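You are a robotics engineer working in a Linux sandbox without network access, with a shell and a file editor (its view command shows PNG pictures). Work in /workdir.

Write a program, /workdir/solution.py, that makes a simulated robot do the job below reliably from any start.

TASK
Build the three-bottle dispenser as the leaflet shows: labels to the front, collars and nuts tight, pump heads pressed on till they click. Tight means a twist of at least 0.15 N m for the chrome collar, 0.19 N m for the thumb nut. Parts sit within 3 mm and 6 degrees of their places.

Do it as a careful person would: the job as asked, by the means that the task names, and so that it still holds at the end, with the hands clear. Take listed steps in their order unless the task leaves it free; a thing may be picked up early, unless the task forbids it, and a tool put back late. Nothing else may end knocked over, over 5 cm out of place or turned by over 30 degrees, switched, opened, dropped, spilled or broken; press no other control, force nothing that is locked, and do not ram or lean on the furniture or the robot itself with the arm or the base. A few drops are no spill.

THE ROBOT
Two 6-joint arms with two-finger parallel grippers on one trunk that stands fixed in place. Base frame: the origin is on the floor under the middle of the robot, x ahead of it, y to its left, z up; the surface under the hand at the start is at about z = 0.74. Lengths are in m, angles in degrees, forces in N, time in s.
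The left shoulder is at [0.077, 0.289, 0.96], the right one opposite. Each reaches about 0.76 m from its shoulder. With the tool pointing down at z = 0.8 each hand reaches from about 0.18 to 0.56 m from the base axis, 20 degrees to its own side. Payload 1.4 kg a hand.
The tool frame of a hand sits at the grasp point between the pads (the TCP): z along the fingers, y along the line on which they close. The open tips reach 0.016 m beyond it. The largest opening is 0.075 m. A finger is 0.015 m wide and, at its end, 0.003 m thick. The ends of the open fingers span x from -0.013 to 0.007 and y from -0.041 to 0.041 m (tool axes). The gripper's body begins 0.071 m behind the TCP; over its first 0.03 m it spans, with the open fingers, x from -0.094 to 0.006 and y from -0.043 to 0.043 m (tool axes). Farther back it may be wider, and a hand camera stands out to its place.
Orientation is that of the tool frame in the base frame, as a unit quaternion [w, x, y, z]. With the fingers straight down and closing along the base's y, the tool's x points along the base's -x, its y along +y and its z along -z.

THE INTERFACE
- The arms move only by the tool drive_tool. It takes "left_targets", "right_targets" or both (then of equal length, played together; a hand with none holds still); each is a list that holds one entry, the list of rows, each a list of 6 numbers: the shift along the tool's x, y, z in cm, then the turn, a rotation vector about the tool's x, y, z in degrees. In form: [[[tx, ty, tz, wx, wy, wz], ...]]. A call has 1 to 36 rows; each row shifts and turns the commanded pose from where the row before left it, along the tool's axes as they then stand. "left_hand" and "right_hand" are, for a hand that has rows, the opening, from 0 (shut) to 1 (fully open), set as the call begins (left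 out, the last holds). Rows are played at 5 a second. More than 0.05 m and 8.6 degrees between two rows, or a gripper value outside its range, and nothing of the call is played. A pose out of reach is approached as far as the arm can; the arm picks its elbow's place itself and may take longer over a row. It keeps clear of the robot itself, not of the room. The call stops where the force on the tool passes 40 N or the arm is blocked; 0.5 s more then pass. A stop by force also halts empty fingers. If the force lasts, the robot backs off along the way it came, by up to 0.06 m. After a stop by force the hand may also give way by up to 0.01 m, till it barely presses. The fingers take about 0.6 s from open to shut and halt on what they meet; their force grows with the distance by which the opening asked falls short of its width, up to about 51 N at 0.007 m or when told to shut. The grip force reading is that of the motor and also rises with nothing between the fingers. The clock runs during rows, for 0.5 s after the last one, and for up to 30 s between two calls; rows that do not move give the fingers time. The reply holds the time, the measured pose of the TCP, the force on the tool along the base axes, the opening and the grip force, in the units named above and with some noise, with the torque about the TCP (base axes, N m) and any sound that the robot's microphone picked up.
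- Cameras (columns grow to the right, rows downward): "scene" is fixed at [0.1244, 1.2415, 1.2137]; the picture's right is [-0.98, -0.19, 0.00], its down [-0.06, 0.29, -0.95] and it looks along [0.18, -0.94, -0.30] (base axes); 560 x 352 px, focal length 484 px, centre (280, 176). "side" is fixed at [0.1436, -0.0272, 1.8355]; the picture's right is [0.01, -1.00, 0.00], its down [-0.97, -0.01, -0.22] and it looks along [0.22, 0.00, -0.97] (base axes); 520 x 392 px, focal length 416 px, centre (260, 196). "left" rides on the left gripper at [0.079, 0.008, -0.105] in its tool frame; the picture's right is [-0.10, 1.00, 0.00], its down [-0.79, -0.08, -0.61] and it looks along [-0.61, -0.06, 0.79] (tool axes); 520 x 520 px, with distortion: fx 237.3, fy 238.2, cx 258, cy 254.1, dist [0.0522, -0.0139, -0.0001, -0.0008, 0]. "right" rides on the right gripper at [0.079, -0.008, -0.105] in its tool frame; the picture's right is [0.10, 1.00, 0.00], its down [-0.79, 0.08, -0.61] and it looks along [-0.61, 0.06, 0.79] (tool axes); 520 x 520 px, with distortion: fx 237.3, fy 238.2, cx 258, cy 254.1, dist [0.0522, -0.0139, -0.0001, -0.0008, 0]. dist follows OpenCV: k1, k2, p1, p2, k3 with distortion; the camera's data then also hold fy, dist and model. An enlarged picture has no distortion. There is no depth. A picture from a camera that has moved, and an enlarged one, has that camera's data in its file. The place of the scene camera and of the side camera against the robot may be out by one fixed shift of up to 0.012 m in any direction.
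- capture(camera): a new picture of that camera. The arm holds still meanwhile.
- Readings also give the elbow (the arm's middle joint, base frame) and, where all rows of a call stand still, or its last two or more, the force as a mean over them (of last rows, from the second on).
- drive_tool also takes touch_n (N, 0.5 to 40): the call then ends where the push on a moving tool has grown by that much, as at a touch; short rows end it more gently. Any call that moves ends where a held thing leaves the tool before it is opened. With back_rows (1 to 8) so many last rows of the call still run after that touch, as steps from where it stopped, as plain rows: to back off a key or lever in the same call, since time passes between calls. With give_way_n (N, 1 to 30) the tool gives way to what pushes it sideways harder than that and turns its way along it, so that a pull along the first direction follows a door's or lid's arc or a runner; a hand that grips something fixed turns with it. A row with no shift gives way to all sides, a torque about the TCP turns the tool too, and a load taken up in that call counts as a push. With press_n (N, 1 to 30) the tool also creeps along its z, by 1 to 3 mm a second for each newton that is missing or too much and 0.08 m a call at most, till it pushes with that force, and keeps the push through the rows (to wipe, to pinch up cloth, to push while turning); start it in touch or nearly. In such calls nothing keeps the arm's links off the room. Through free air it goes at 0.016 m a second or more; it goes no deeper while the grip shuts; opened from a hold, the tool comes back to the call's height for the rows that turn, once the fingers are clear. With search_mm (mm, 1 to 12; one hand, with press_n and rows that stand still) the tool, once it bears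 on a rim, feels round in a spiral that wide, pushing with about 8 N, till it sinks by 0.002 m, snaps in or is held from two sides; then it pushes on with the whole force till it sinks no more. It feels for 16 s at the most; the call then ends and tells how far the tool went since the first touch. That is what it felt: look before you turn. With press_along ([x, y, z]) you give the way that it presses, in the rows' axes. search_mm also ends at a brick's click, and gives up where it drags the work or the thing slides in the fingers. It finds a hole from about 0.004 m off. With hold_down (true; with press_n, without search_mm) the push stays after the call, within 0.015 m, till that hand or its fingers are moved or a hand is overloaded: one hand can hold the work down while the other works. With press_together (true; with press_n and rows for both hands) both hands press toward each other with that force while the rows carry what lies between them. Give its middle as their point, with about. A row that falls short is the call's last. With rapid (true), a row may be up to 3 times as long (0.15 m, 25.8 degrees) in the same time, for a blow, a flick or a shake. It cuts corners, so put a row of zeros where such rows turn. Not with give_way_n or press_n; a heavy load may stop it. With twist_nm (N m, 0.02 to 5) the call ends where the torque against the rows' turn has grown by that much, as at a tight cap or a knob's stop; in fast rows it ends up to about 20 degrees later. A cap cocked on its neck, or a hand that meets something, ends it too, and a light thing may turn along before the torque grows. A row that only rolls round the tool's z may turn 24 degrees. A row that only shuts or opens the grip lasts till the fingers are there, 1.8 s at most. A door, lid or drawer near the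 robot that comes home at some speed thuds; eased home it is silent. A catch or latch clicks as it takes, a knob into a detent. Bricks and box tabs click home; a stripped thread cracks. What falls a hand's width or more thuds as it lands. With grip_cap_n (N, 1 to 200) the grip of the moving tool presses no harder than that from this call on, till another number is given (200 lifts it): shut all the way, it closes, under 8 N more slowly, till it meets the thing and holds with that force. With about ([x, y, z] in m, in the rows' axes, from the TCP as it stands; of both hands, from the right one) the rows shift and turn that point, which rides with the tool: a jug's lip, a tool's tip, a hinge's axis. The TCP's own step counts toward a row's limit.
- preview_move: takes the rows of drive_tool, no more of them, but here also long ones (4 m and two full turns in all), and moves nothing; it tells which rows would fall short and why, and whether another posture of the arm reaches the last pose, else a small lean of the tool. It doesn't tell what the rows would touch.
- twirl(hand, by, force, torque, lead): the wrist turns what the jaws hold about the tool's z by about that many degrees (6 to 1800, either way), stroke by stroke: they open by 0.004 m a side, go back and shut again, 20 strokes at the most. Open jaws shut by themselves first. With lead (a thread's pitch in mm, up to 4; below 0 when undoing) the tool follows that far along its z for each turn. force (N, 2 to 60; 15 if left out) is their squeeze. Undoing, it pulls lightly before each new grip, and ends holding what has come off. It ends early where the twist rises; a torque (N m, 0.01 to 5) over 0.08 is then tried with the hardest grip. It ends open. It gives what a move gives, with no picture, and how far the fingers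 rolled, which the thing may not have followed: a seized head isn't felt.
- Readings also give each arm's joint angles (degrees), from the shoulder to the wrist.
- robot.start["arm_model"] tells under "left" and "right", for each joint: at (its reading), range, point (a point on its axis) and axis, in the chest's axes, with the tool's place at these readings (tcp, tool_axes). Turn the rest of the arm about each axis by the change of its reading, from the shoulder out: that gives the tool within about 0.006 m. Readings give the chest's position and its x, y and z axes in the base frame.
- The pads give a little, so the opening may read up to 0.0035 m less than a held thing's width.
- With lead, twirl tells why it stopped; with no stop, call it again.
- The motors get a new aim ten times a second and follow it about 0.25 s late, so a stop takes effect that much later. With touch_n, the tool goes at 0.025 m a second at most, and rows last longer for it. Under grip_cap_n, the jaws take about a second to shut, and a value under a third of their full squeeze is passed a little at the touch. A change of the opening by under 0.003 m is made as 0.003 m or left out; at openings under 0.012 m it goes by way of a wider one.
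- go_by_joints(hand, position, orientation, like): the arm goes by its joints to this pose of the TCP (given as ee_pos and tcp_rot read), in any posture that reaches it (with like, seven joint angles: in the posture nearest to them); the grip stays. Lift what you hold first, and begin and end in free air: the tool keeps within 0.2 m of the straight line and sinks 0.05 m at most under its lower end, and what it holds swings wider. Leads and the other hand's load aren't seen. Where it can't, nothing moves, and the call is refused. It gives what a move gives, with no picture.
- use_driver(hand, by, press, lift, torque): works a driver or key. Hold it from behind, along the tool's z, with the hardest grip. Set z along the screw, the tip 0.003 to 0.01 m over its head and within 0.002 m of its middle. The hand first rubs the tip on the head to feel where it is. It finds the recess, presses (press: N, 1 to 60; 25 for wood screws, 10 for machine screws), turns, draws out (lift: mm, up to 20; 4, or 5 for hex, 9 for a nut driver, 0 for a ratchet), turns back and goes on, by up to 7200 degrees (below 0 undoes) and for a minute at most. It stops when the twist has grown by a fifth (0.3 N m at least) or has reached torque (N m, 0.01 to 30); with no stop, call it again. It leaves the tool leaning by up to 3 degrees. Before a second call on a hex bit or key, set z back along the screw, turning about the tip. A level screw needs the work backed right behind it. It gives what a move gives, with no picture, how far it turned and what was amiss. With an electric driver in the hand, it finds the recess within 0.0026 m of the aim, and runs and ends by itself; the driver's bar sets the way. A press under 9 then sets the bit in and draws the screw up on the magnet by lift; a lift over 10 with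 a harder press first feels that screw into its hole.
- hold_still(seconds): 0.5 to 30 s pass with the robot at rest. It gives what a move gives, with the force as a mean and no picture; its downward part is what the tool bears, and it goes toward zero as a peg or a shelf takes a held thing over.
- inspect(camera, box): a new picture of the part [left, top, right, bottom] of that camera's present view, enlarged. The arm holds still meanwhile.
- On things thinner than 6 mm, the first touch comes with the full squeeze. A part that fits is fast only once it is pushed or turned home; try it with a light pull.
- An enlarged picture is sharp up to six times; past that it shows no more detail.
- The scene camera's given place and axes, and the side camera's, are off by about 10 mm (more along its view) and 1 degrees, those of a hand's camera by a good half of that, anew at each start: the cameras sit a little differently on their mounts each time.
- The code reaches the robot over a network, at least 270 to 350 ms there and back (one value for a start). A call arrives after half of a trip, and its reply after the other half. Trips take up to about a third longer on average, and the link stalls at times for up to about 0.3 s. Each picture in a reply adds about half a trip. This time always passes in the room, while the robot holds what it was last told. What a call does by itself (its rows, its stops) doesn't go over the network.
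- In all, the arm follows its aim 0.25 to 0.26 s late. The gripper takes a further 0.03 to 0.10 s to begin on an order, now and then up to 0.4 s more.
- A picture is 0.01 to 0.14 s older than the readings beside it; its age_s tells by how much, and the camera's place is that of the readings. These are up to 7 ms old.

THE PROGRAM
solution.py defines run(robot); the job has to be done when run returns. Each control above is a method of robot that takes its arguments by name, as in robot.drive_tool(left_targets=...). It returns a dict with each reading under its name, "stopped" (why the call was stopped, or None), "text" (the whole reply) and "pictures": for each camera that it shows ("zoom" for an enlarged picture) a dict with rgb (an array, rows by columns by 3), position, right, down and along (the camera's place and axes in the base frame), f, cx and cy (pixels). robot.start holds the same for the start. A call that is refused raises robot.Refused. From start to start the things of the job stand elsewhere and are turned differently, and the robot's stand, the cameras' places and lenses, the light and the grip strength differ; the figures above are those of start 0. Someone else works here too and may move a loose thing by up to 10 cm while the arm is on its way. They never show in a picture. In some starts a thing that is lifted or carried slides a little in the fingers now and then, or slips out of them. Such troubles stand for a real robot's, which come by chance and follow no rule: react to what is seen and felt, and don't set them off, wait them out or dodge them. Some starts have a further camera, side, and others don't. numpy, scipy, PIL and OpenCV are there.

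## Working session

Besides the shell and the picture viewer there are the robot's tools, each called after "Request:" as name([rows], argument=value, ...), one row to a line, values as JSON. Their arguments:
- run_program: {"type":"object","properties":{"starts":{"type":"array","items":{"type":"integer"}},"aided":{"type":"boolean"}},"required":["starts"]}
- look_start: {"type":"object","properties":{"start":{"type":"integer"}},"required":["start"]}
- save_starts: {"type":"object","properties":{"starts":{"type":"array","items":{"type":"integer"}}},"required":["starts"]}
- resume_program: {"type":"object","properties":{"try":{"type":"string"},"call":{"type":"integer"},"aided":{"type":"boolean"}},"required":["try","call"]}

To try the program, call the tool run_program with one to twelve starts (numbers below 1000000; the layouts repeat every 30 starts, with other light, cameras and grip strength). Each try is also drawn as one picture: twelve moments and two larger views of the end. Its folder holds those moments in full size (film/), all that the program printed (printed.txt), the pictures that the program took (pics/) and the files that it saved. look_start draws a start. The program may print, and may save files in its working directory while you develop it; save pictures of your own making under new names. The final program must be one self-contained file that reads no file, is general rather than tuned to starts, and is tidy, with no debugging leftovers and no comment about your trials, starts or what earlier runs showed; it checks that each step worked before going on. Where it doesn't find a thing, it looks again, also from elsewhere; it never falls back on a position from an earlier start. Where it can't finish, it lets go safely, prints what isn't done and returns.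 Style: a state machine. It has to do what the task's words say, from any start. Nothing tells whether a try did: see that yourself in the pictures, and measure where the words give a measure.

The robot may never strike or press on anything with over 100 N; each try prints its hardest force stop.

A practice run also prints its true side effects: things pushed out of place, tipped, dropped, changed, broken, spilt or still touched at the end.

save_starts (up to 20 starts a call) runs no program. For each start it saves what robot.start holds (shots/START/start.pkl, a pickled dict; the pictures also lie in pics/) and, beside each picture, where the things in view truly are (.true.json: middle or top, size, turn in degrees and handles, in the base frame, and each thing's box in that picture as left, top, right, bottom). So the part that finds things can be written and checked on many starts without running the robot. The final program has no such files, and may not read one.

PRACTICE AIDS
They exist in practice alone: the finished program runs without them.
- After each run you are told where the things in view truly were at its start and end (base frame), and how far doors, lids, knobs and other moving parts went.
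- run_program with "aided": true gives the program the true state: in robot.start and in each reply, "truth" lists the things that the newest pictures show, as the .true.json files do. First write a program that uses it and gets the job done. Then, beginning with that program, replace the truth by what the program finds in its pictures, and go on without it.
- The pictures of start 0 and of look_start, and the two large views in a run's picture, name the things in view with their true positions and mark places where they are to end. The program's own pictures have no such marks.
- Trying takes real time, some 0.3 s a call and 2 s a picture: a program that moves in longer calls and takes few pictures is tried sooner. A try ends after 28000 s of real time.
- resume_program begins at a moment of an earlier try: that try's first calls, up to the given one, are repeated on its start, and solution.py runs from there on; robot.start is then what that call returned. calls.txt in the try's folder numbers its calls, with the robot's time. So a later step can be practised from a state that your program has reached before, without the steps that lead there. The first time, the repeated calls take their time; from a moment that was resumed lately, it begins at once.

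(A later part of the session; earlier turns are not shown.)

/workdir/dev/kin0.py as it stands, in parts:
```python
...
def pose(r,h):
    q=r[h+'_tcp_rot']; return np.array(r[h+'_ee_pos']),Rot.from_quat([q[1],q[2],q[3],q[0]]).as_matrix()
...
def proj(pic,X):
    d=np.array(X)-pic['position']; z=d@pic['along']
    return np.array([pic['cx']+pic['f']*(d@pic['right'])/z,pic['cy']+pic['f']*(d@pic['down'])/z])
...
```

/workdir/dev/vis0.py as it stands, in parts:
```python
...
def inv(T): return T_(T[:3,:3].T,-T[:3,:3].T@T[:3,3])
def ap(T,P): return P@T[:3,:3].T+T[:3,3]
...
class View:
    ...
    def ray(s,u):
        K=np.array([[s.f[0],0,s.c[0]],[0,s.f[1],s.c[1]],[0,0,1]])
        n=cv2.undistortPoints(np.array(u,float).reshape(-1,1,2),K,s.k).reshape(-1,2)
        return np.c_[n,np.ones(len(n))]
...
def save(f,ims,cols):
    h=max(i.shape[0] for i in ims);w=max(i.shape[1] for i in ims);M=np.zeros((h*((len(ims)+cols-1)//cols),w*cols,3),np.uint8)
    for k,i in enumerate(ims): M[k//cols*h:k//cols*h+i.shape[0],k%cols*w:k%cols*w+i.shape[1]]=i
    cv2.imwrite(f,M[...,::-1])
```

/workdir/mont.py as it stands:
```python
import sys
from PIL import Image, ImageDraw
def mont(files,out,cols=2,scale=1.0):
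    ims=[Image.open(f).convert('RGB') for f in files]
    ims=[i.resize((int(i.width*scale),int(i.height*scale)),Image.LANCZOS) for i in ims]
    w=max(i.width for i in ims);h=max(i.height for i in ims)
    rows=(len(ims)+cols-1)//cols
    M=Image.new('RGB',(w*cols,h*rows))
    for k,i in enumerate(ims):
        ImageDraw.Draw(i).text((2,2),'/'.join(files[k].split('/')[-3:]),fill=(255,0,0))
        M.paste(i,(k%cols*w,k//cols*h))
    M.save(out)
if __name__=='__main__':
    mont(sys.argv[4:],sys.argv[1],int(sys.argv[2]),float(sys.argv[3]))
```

Request:
run_program(starts=[0], aided=true)

```text
start 0: the program ran to its end; ended at 145 s after 77 calls; force stops 0; side effects: none; picture: runs/005_start0/film.png
truly, at the start (base frame, m): square shampoo bottle middle [0.364, 0.335, 0.789], turned -71.0 degrees; white pump middle [0.5, -0.202, 0.795], turned -90.0 degrees; square body wash bottle middle [0.382, 0.474, 0.789], turned 12.0 degrees; white pump middle [0.5, -0.25, 0.795], turned -90.0 degrees; square hand soap bottle middle [0.227, 0.171, 0.789], turned -53.0 degrees; white pump middle [0.5, -0.298, 0.795], turned -90.0 degrees; locking plate middle [0.48, 0.35, 0.754], turned -90.0 degrees; chrome collar middle [0.453, -0.095, 0.747], turned 56.0 degrees; pump head middle [0.246, -0.066, 0.75], turned -116.0 degrees; chrome collar middle [0.36, -0.182, 0.747], turned -69.0 degrees; pump head middle [0.286, -0.233, 0.75], turned -78.0 degrees; chrome collar middle [0.398, -0.338, 0.747], turned -56.0 degrees; pump head middle [0.299, -0.34, 0.75], turned -63.0 degrees; thumb nut middle [0.268, -0.144, 0.747], turned -102.0 degrees; thumb nut middle [0.223, -0.327, 0.747], turned -134.0 degrees; dispenser stand middle [0.37, 0.05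, 0.795], turned -90.0 degrees
truly, at the end (base frame, m): square shampoo bottle middle [0.364, 0.335, 0.789], turned -71.0 degrees; white pump middle [0.5, -0.202, 0.795], turned -90.0 degrees; square body wash bottle middle [0.382, 0.474, 0.789], turned 12.0 degrees; white pump middle [0.5, -0.25, 0.795], turned -90.0 degrees; square hand soap bottle middle [0.227, 0.171, 0.789], turned -53.0 degrees; white pump middle [0.5, -0.298, 0.795], turned -90.0 degrees; locking plate middle [0.48, 0.35, 0.754], turned -90.0 degrees; chrome collar middle [0.453, -0.095, 0.747], turned 56.0 degrees; pump head middle [0.246, -0.066, 0.75], turned -116.0 degrees; chrome collar middle [0.36, -0.182, 0.747], turned -69.0 degrees; pump head middle [0.286, -0.233, 0.75], turned -78.0 degrees; chrome collar middle [0.398, -0.338, 0.747], turned -56.0 degrees; pump head middle [0.299, -0.34, 0.75], turned -63.0 degrees; thumb nut middle [0.268, -0.144, 0.747], turned -102.0 degrees; thumb nut middle [0.223, -0.327, 0.747], turned -134.0 degrees; dispenser stand middle [0.37, 0.05, 0.795], turned -90.0 degrees
left 1 0.0751 0.1
left 0.6 0.0451 0.1
left 0.3 0.0229 0.0
left 0 0.0 39.4
right 1 0.0751 0.0
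right 0.6 0.0451 0.0
right 0.3 0.0229 0.1
right 0 0.0 39.6
```

```bash
cd /workdir/dev; python3 - <<'E'
from vis0 import *
import glob
d=sorted(glob.glob('../runs/*'))[-1];print(d)
np.set_printoptions(precision=2,suppress=True,linewidth=170)
F=pickle.load(open(d+'/fric.pkl','rb'))
for a,b in zip(F[:9]+F[14:22],F[1:10]+F[15:23]): print(b[0][0],'dq',(b[1]-a[1]).round(1),'lag',b[1]-b[2],'mm',(b[3]-b[4])*1e3,b[5])
L=pickle.load(open(d+'/log.pkl','rb'))
print([l['tag'] for l in L])
save('/tmp/a.png',[L[i]['pic']['rgb'] for i in (1,3,5,7,17,19,21,23,25,8,9,14)],4)
E
```

```text
../runs/005_start0
l dq [-0.3  0.8 -3.7  4.1  2.7  5.7] lag [-0.03  0.27 -0.36  0.55  0.44  0.59] mm [-1.27 -0.39 -0.23] [-2.3, 0.1, -0.5]
l dq [-1.2  2.3 -2.4 -1.2 -2.3 -4.6] lag [ 0.08  0.18 -0.17 -0.52 -0.41 -0.42] mm [3.24 0.03 0.09] [-1.4, 1.6, 0.0]
l dq [-2.6 -1.   0.7 -0.5  2.   6.5] lag [ 0.01 -0.27 -0.03 -0.37  0.34  0.33] mm [ 1.24 -1.94  2.42] [-0.4, 0.4, -1.7]
l dq [ -0.1  -1.8   2.5  -3.4  -6.6 -11.3] lag [-0.03 -0.08 -0.16 -0.29 -0.47 -0.43] mm [ 2.31 -0.18  1.81] [0.6, -0.3, 0.3]
l dq [ 2.  -2.3  5.4 -6.   5.4 14.5] lag [ 0.12 -0.14 -0.17 -0.33  0.51  0.54] mm [ 1.59 -0.95  1.68] [1.1, -0.7, -0.3]
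l dq [ -2.7   2.7  -7.7   9.7  -3.  -12.5] lag [-0.08  0.39 -0.62  0.72 -0.4  -0.41] mm [-0.06  0.73 -0.26] [-1.9, 2.2, -1.4]
l dq [ 1.8  6.9 -9.6  5.6  4.1  6. ] lag [-0.09  0.45 -0.66  0.78  0.18  0.33] mm [-0.91 -0.32 -0.46] [-1.0, 0.6, -0.3]
l dq [  2.4 -11.1  16.3 -11.7  -0.7   6.2] lag [ 0.04 -0.16 -0.06 -0.52 -0.35  0.53] mm [2.85 0.31 1.62] [1.8, -0.9, 0.3]
l dq [-2.1  0.1 -1.7  1.8 -0.  -0.3] lag [-0.12 -0.01 -0.17  0.33 -0.39  0.15] mm [-0.72  0.24  0.52] [-0.9, 1.2, -0.8]
r dq [ 1.3 -2.9  4.  -3.8 -1.3 -5.1] lag [ 0.02 -0.38  0.44 -0.82 -0.58 -0.82] mm [1.38 1.44 0.76] [0.7, -0.6, -0.7]
r dq [-3.   5.3 -5.7  1.5  2.5  6.4] lag [-0.19  0.31  0.06  0.14  0.19  0.29] mm [-0.49 -1.78 -2.46] [-2.5, -1.0, -0.8]
r dq [ 3.6  0.8  3.8 -0.6 -0.9  1.4] lag [ 0.12  0.01  0.37 -0.52 -0.13  0.38] mm [-0.39  1.32 -2.12] [0.1, 0.2, 0.9]
r dq [-4.6  3.9 -7.6  4.3  0.3  1.3] lag [ 0.05  0.36 -0.26  0.6   0.02  0.71] mm [-1.35  0.64 -1.35] [-2.5, -0.3, -0.9]
r dq [ 0.2 -6.2  7.  -4.9 -0.8 -5.9] lag [ 0.17 -0.43  0.33 -0.53 -0.19 -0.55] mm [0.55 1.24 1.13] [2.6, 1.1, 1.0]
r dq [ 1.4  1.6 -4.1  1.7 -0.8 -2.5] lag [ 0.18 -0.14  0.4  -0.08 -0.3  -0.45] mm [-1.75  1.15 -1.31] [-2.1, -0.5, -1.6]
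r dq [ 0.5  2.5  2.  -0.3 -2.5 -4.7] lag [ 0.12 -0.13  0.63 -0.52 -0.32 -0.46] mm [-1.23  1.45 -2.05] [-0.6, 0.2, 0.0]
r dq [-2.3 -4.8  6.6 -5.3  1.   1.2] lag [ 0.04 -0.47  0.41 -0.71  0.33  0.34] mm [ 1.17 -0.07  1.41] [2.3, 0.4, 0.0]
['fing', 'fingz', 'fing', 'fingz', 'fing', 'fingz', 'fing', 'fingz', 'fing', 'fingz', 'fing', 'fingz', 'fing', 'fingz', 'fing', 'fingz', 'grip', 'gripz', 'grip2', 'grip2z', 'pumps', 'pumpsz', 'collar', 'collarz', 'head', 'headz']
```

View /tmp/a.png

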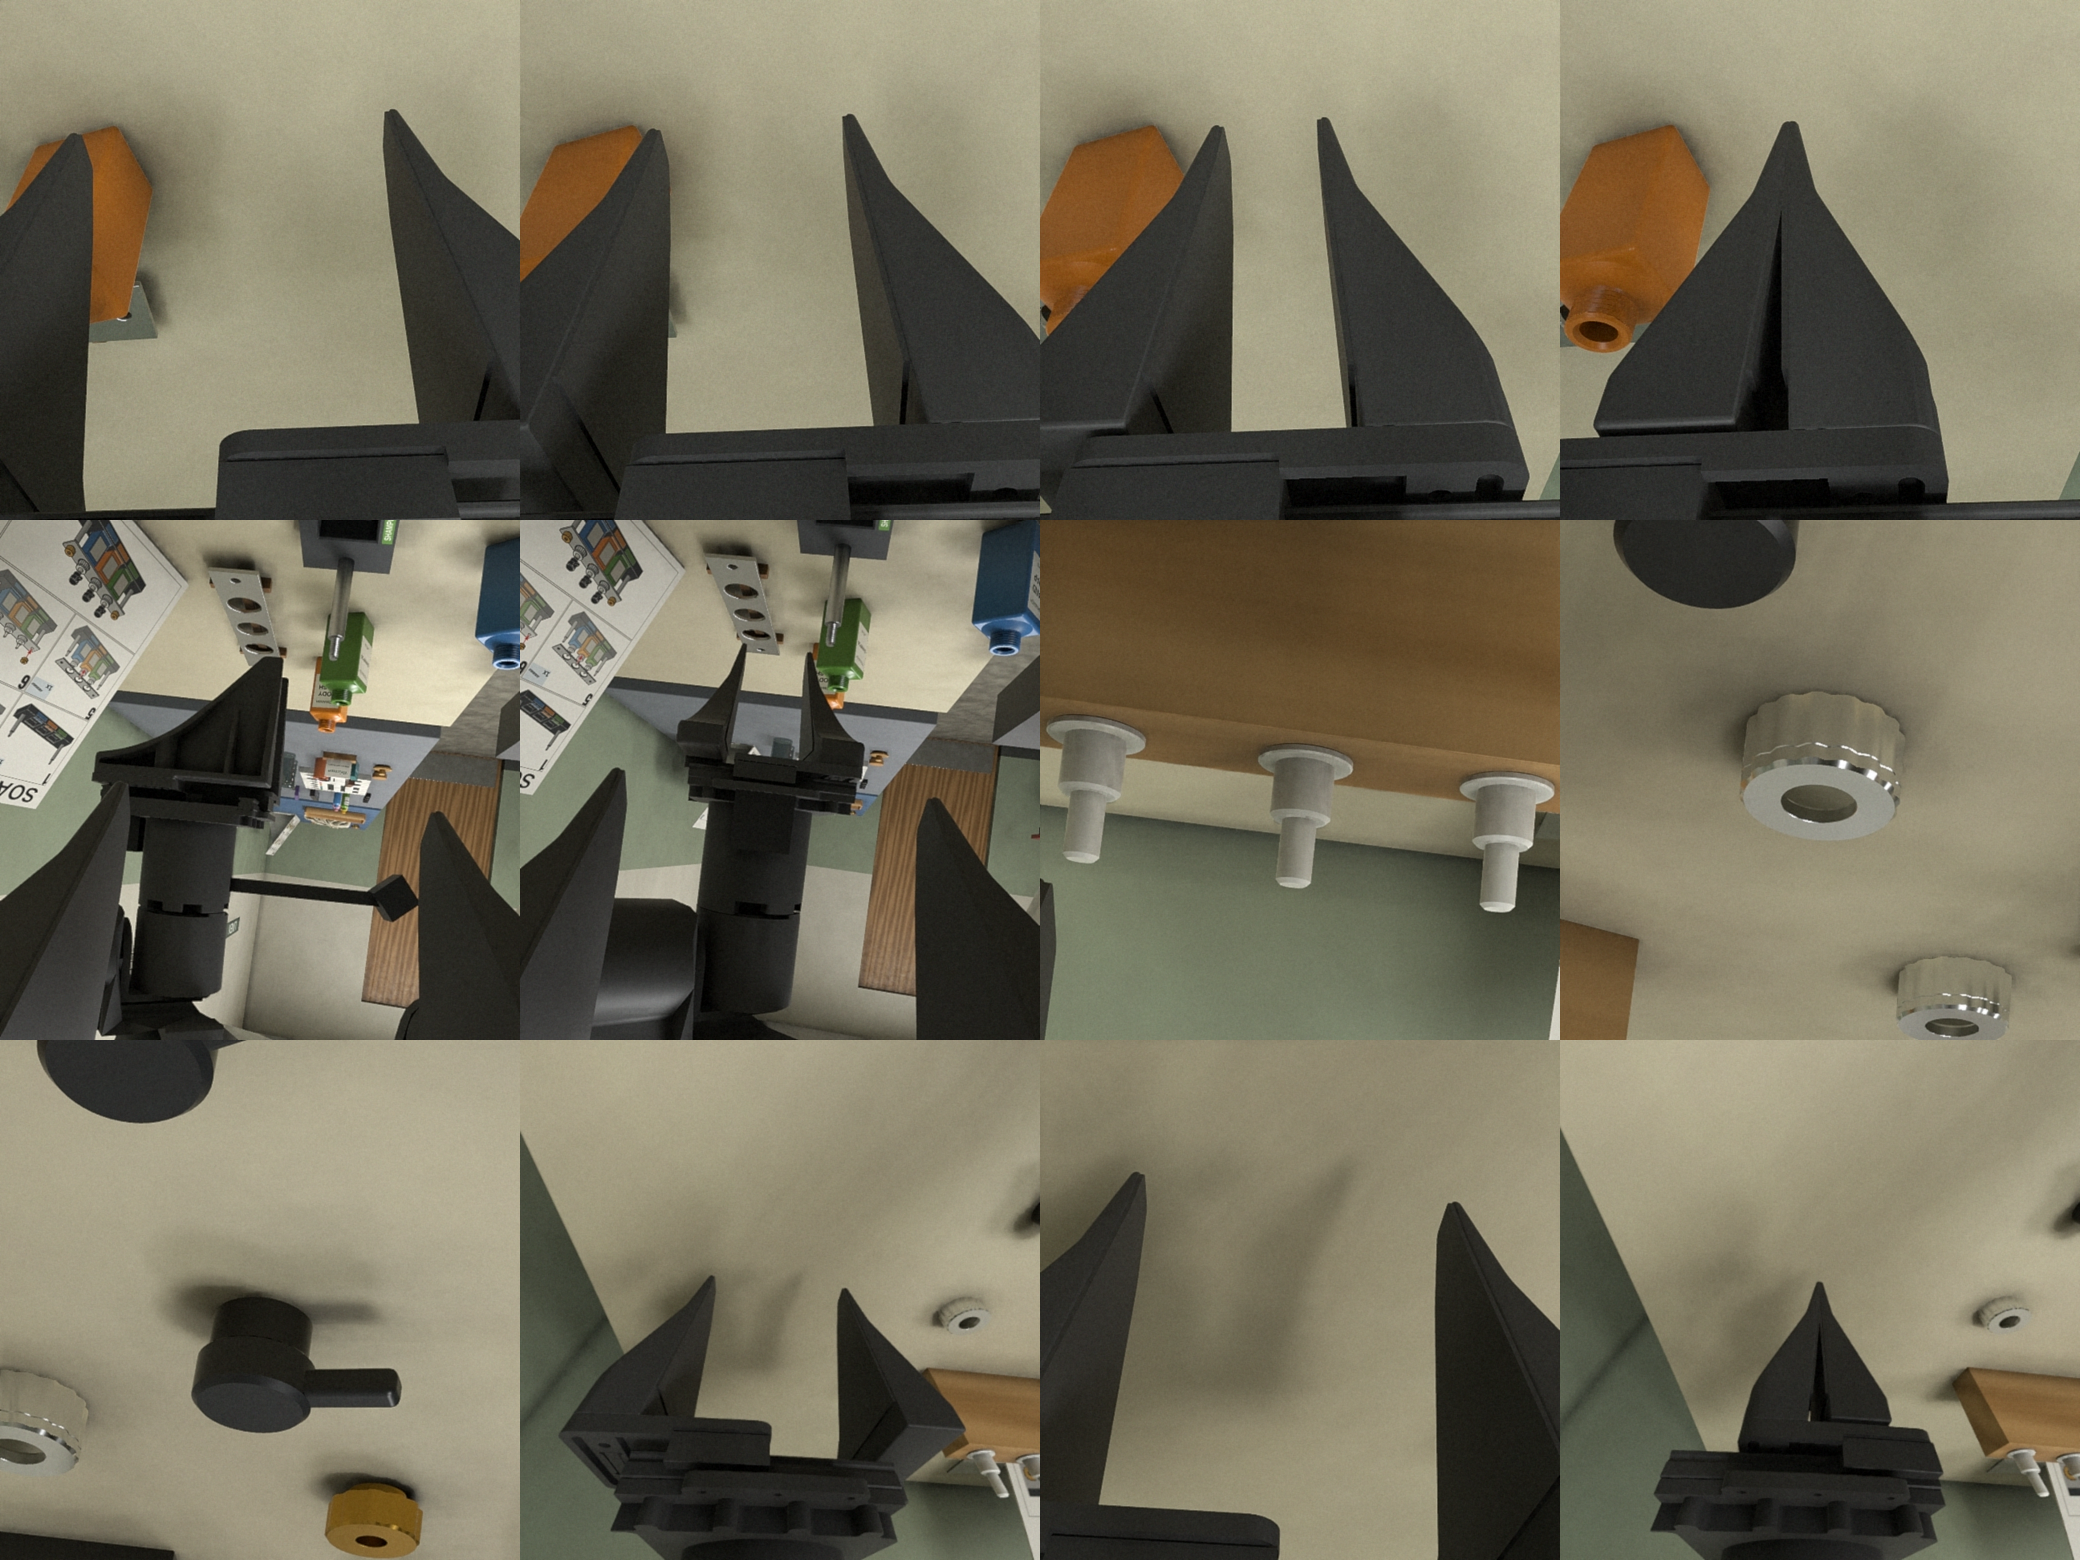

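```bash
cd /workdir
cd dev; python3 - <<'E'
from vis0 import *
np.set_printoptions(precision=2,suppress=True,linewidth=170)
L=pickle.load(open('../runs/005_start0/log.pkl','rb'))
# pixel convention: zoom against whole picture
a,b=View(L[2]['pic']),View(L[3]['pic']);print(L[3]['box'],b.f,b.c)
for d in (0,.5):
    a.c=np.array([258,254.1])-d; b.c=np.array([L[3]['pic']['cx'],L[3]['pic']['cy']])-d
    g=np.stack(np.meshgrid(np.arange(520),np.arange(520)),-1).reshape(-1,2)
    u=a.proj(b.ray(g)).reshape(520,520,2).astype(np.float32)
    w=cv2.remap(a.rgb.mean(2).astype(np.float32),u[...,0],u[...,1],cv2.INTER_CUBIC)
    M=np.eye(2,3,dtype=np.float32);cv2.findTransformECC(w,cv2.GaussianBlur(b.rgb.mean(2).astype(np.float32),(0,0),1.5),M,cv2.MOTION_AFFINE);print(d,M@[260,260,1]-260,M[:,:2].ravel()*1000)
def grid(im,sc,st=20):
    im=cv2.resize(im,None,fx=sc,fy=sc,interpolation=cv2.INTER_CUBIC);im=(255*(im/255.)**.7).astype(np.uint8)
    return im
# rectified side views with a mm grid
def rectify(v,C,ax,ay,w,h,px=8):
    X=C+np.stack(np.meshgrid(np.arange(*w,1/px),np.arange(*h,1/px)),-1)@np.array([ax,ay])*1e-3
    u=v.proj(ap(inv(v.T),X)).astype(np.float32);im=cv2.remap(v.rgb,u[...,0],u[...,1],cv2.INTER_CUBIC);im=(255*(im/255.)**.6).astype(np.uint8)
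    for x in range(w[0],w[1],10): cv2.line(im,(int((x-w[0])*px),0),(int((x-w[0])*px),im.shape[0]),(255,0,0),1);cv2.putText(im,str(x),(int((x-w[0])*px),10),0,.3,(255,255,0))
    for y in range(h[0],h[1],10): cv2.line(im,(0,int((y-h[0])*px)),(im.shape[1],int((y-h[0])*px)),(255,0,0),1);cv2.putText(im,str(y),(0,int((y-h[0])*px)),0,.3,(255,255,0))
    return im
ims=[]
for i,(ax,w) in ((17,(0,(-120,130))),(19,(1,(-100,100)))):
    p,R=pose(L[i]['r'],'left');ims.append(rectify(View(L[i]['pic']),p-(0.02*R[:,1] if ax==0 else 0),R[:,ax],R[:,2],w,(-170,40),4))
save('/tmp/a.png',ims,2)
E
```

```text
[150, 180, 370, 400] [567.3 567.3] [254.4 176.3]
0 [0.51 0.16] [ 999.08   -0.04    0.15 1001.29]
0.5 [-0.17 -0.54] [ 999.1     0.02    0.29 1001.47]
```

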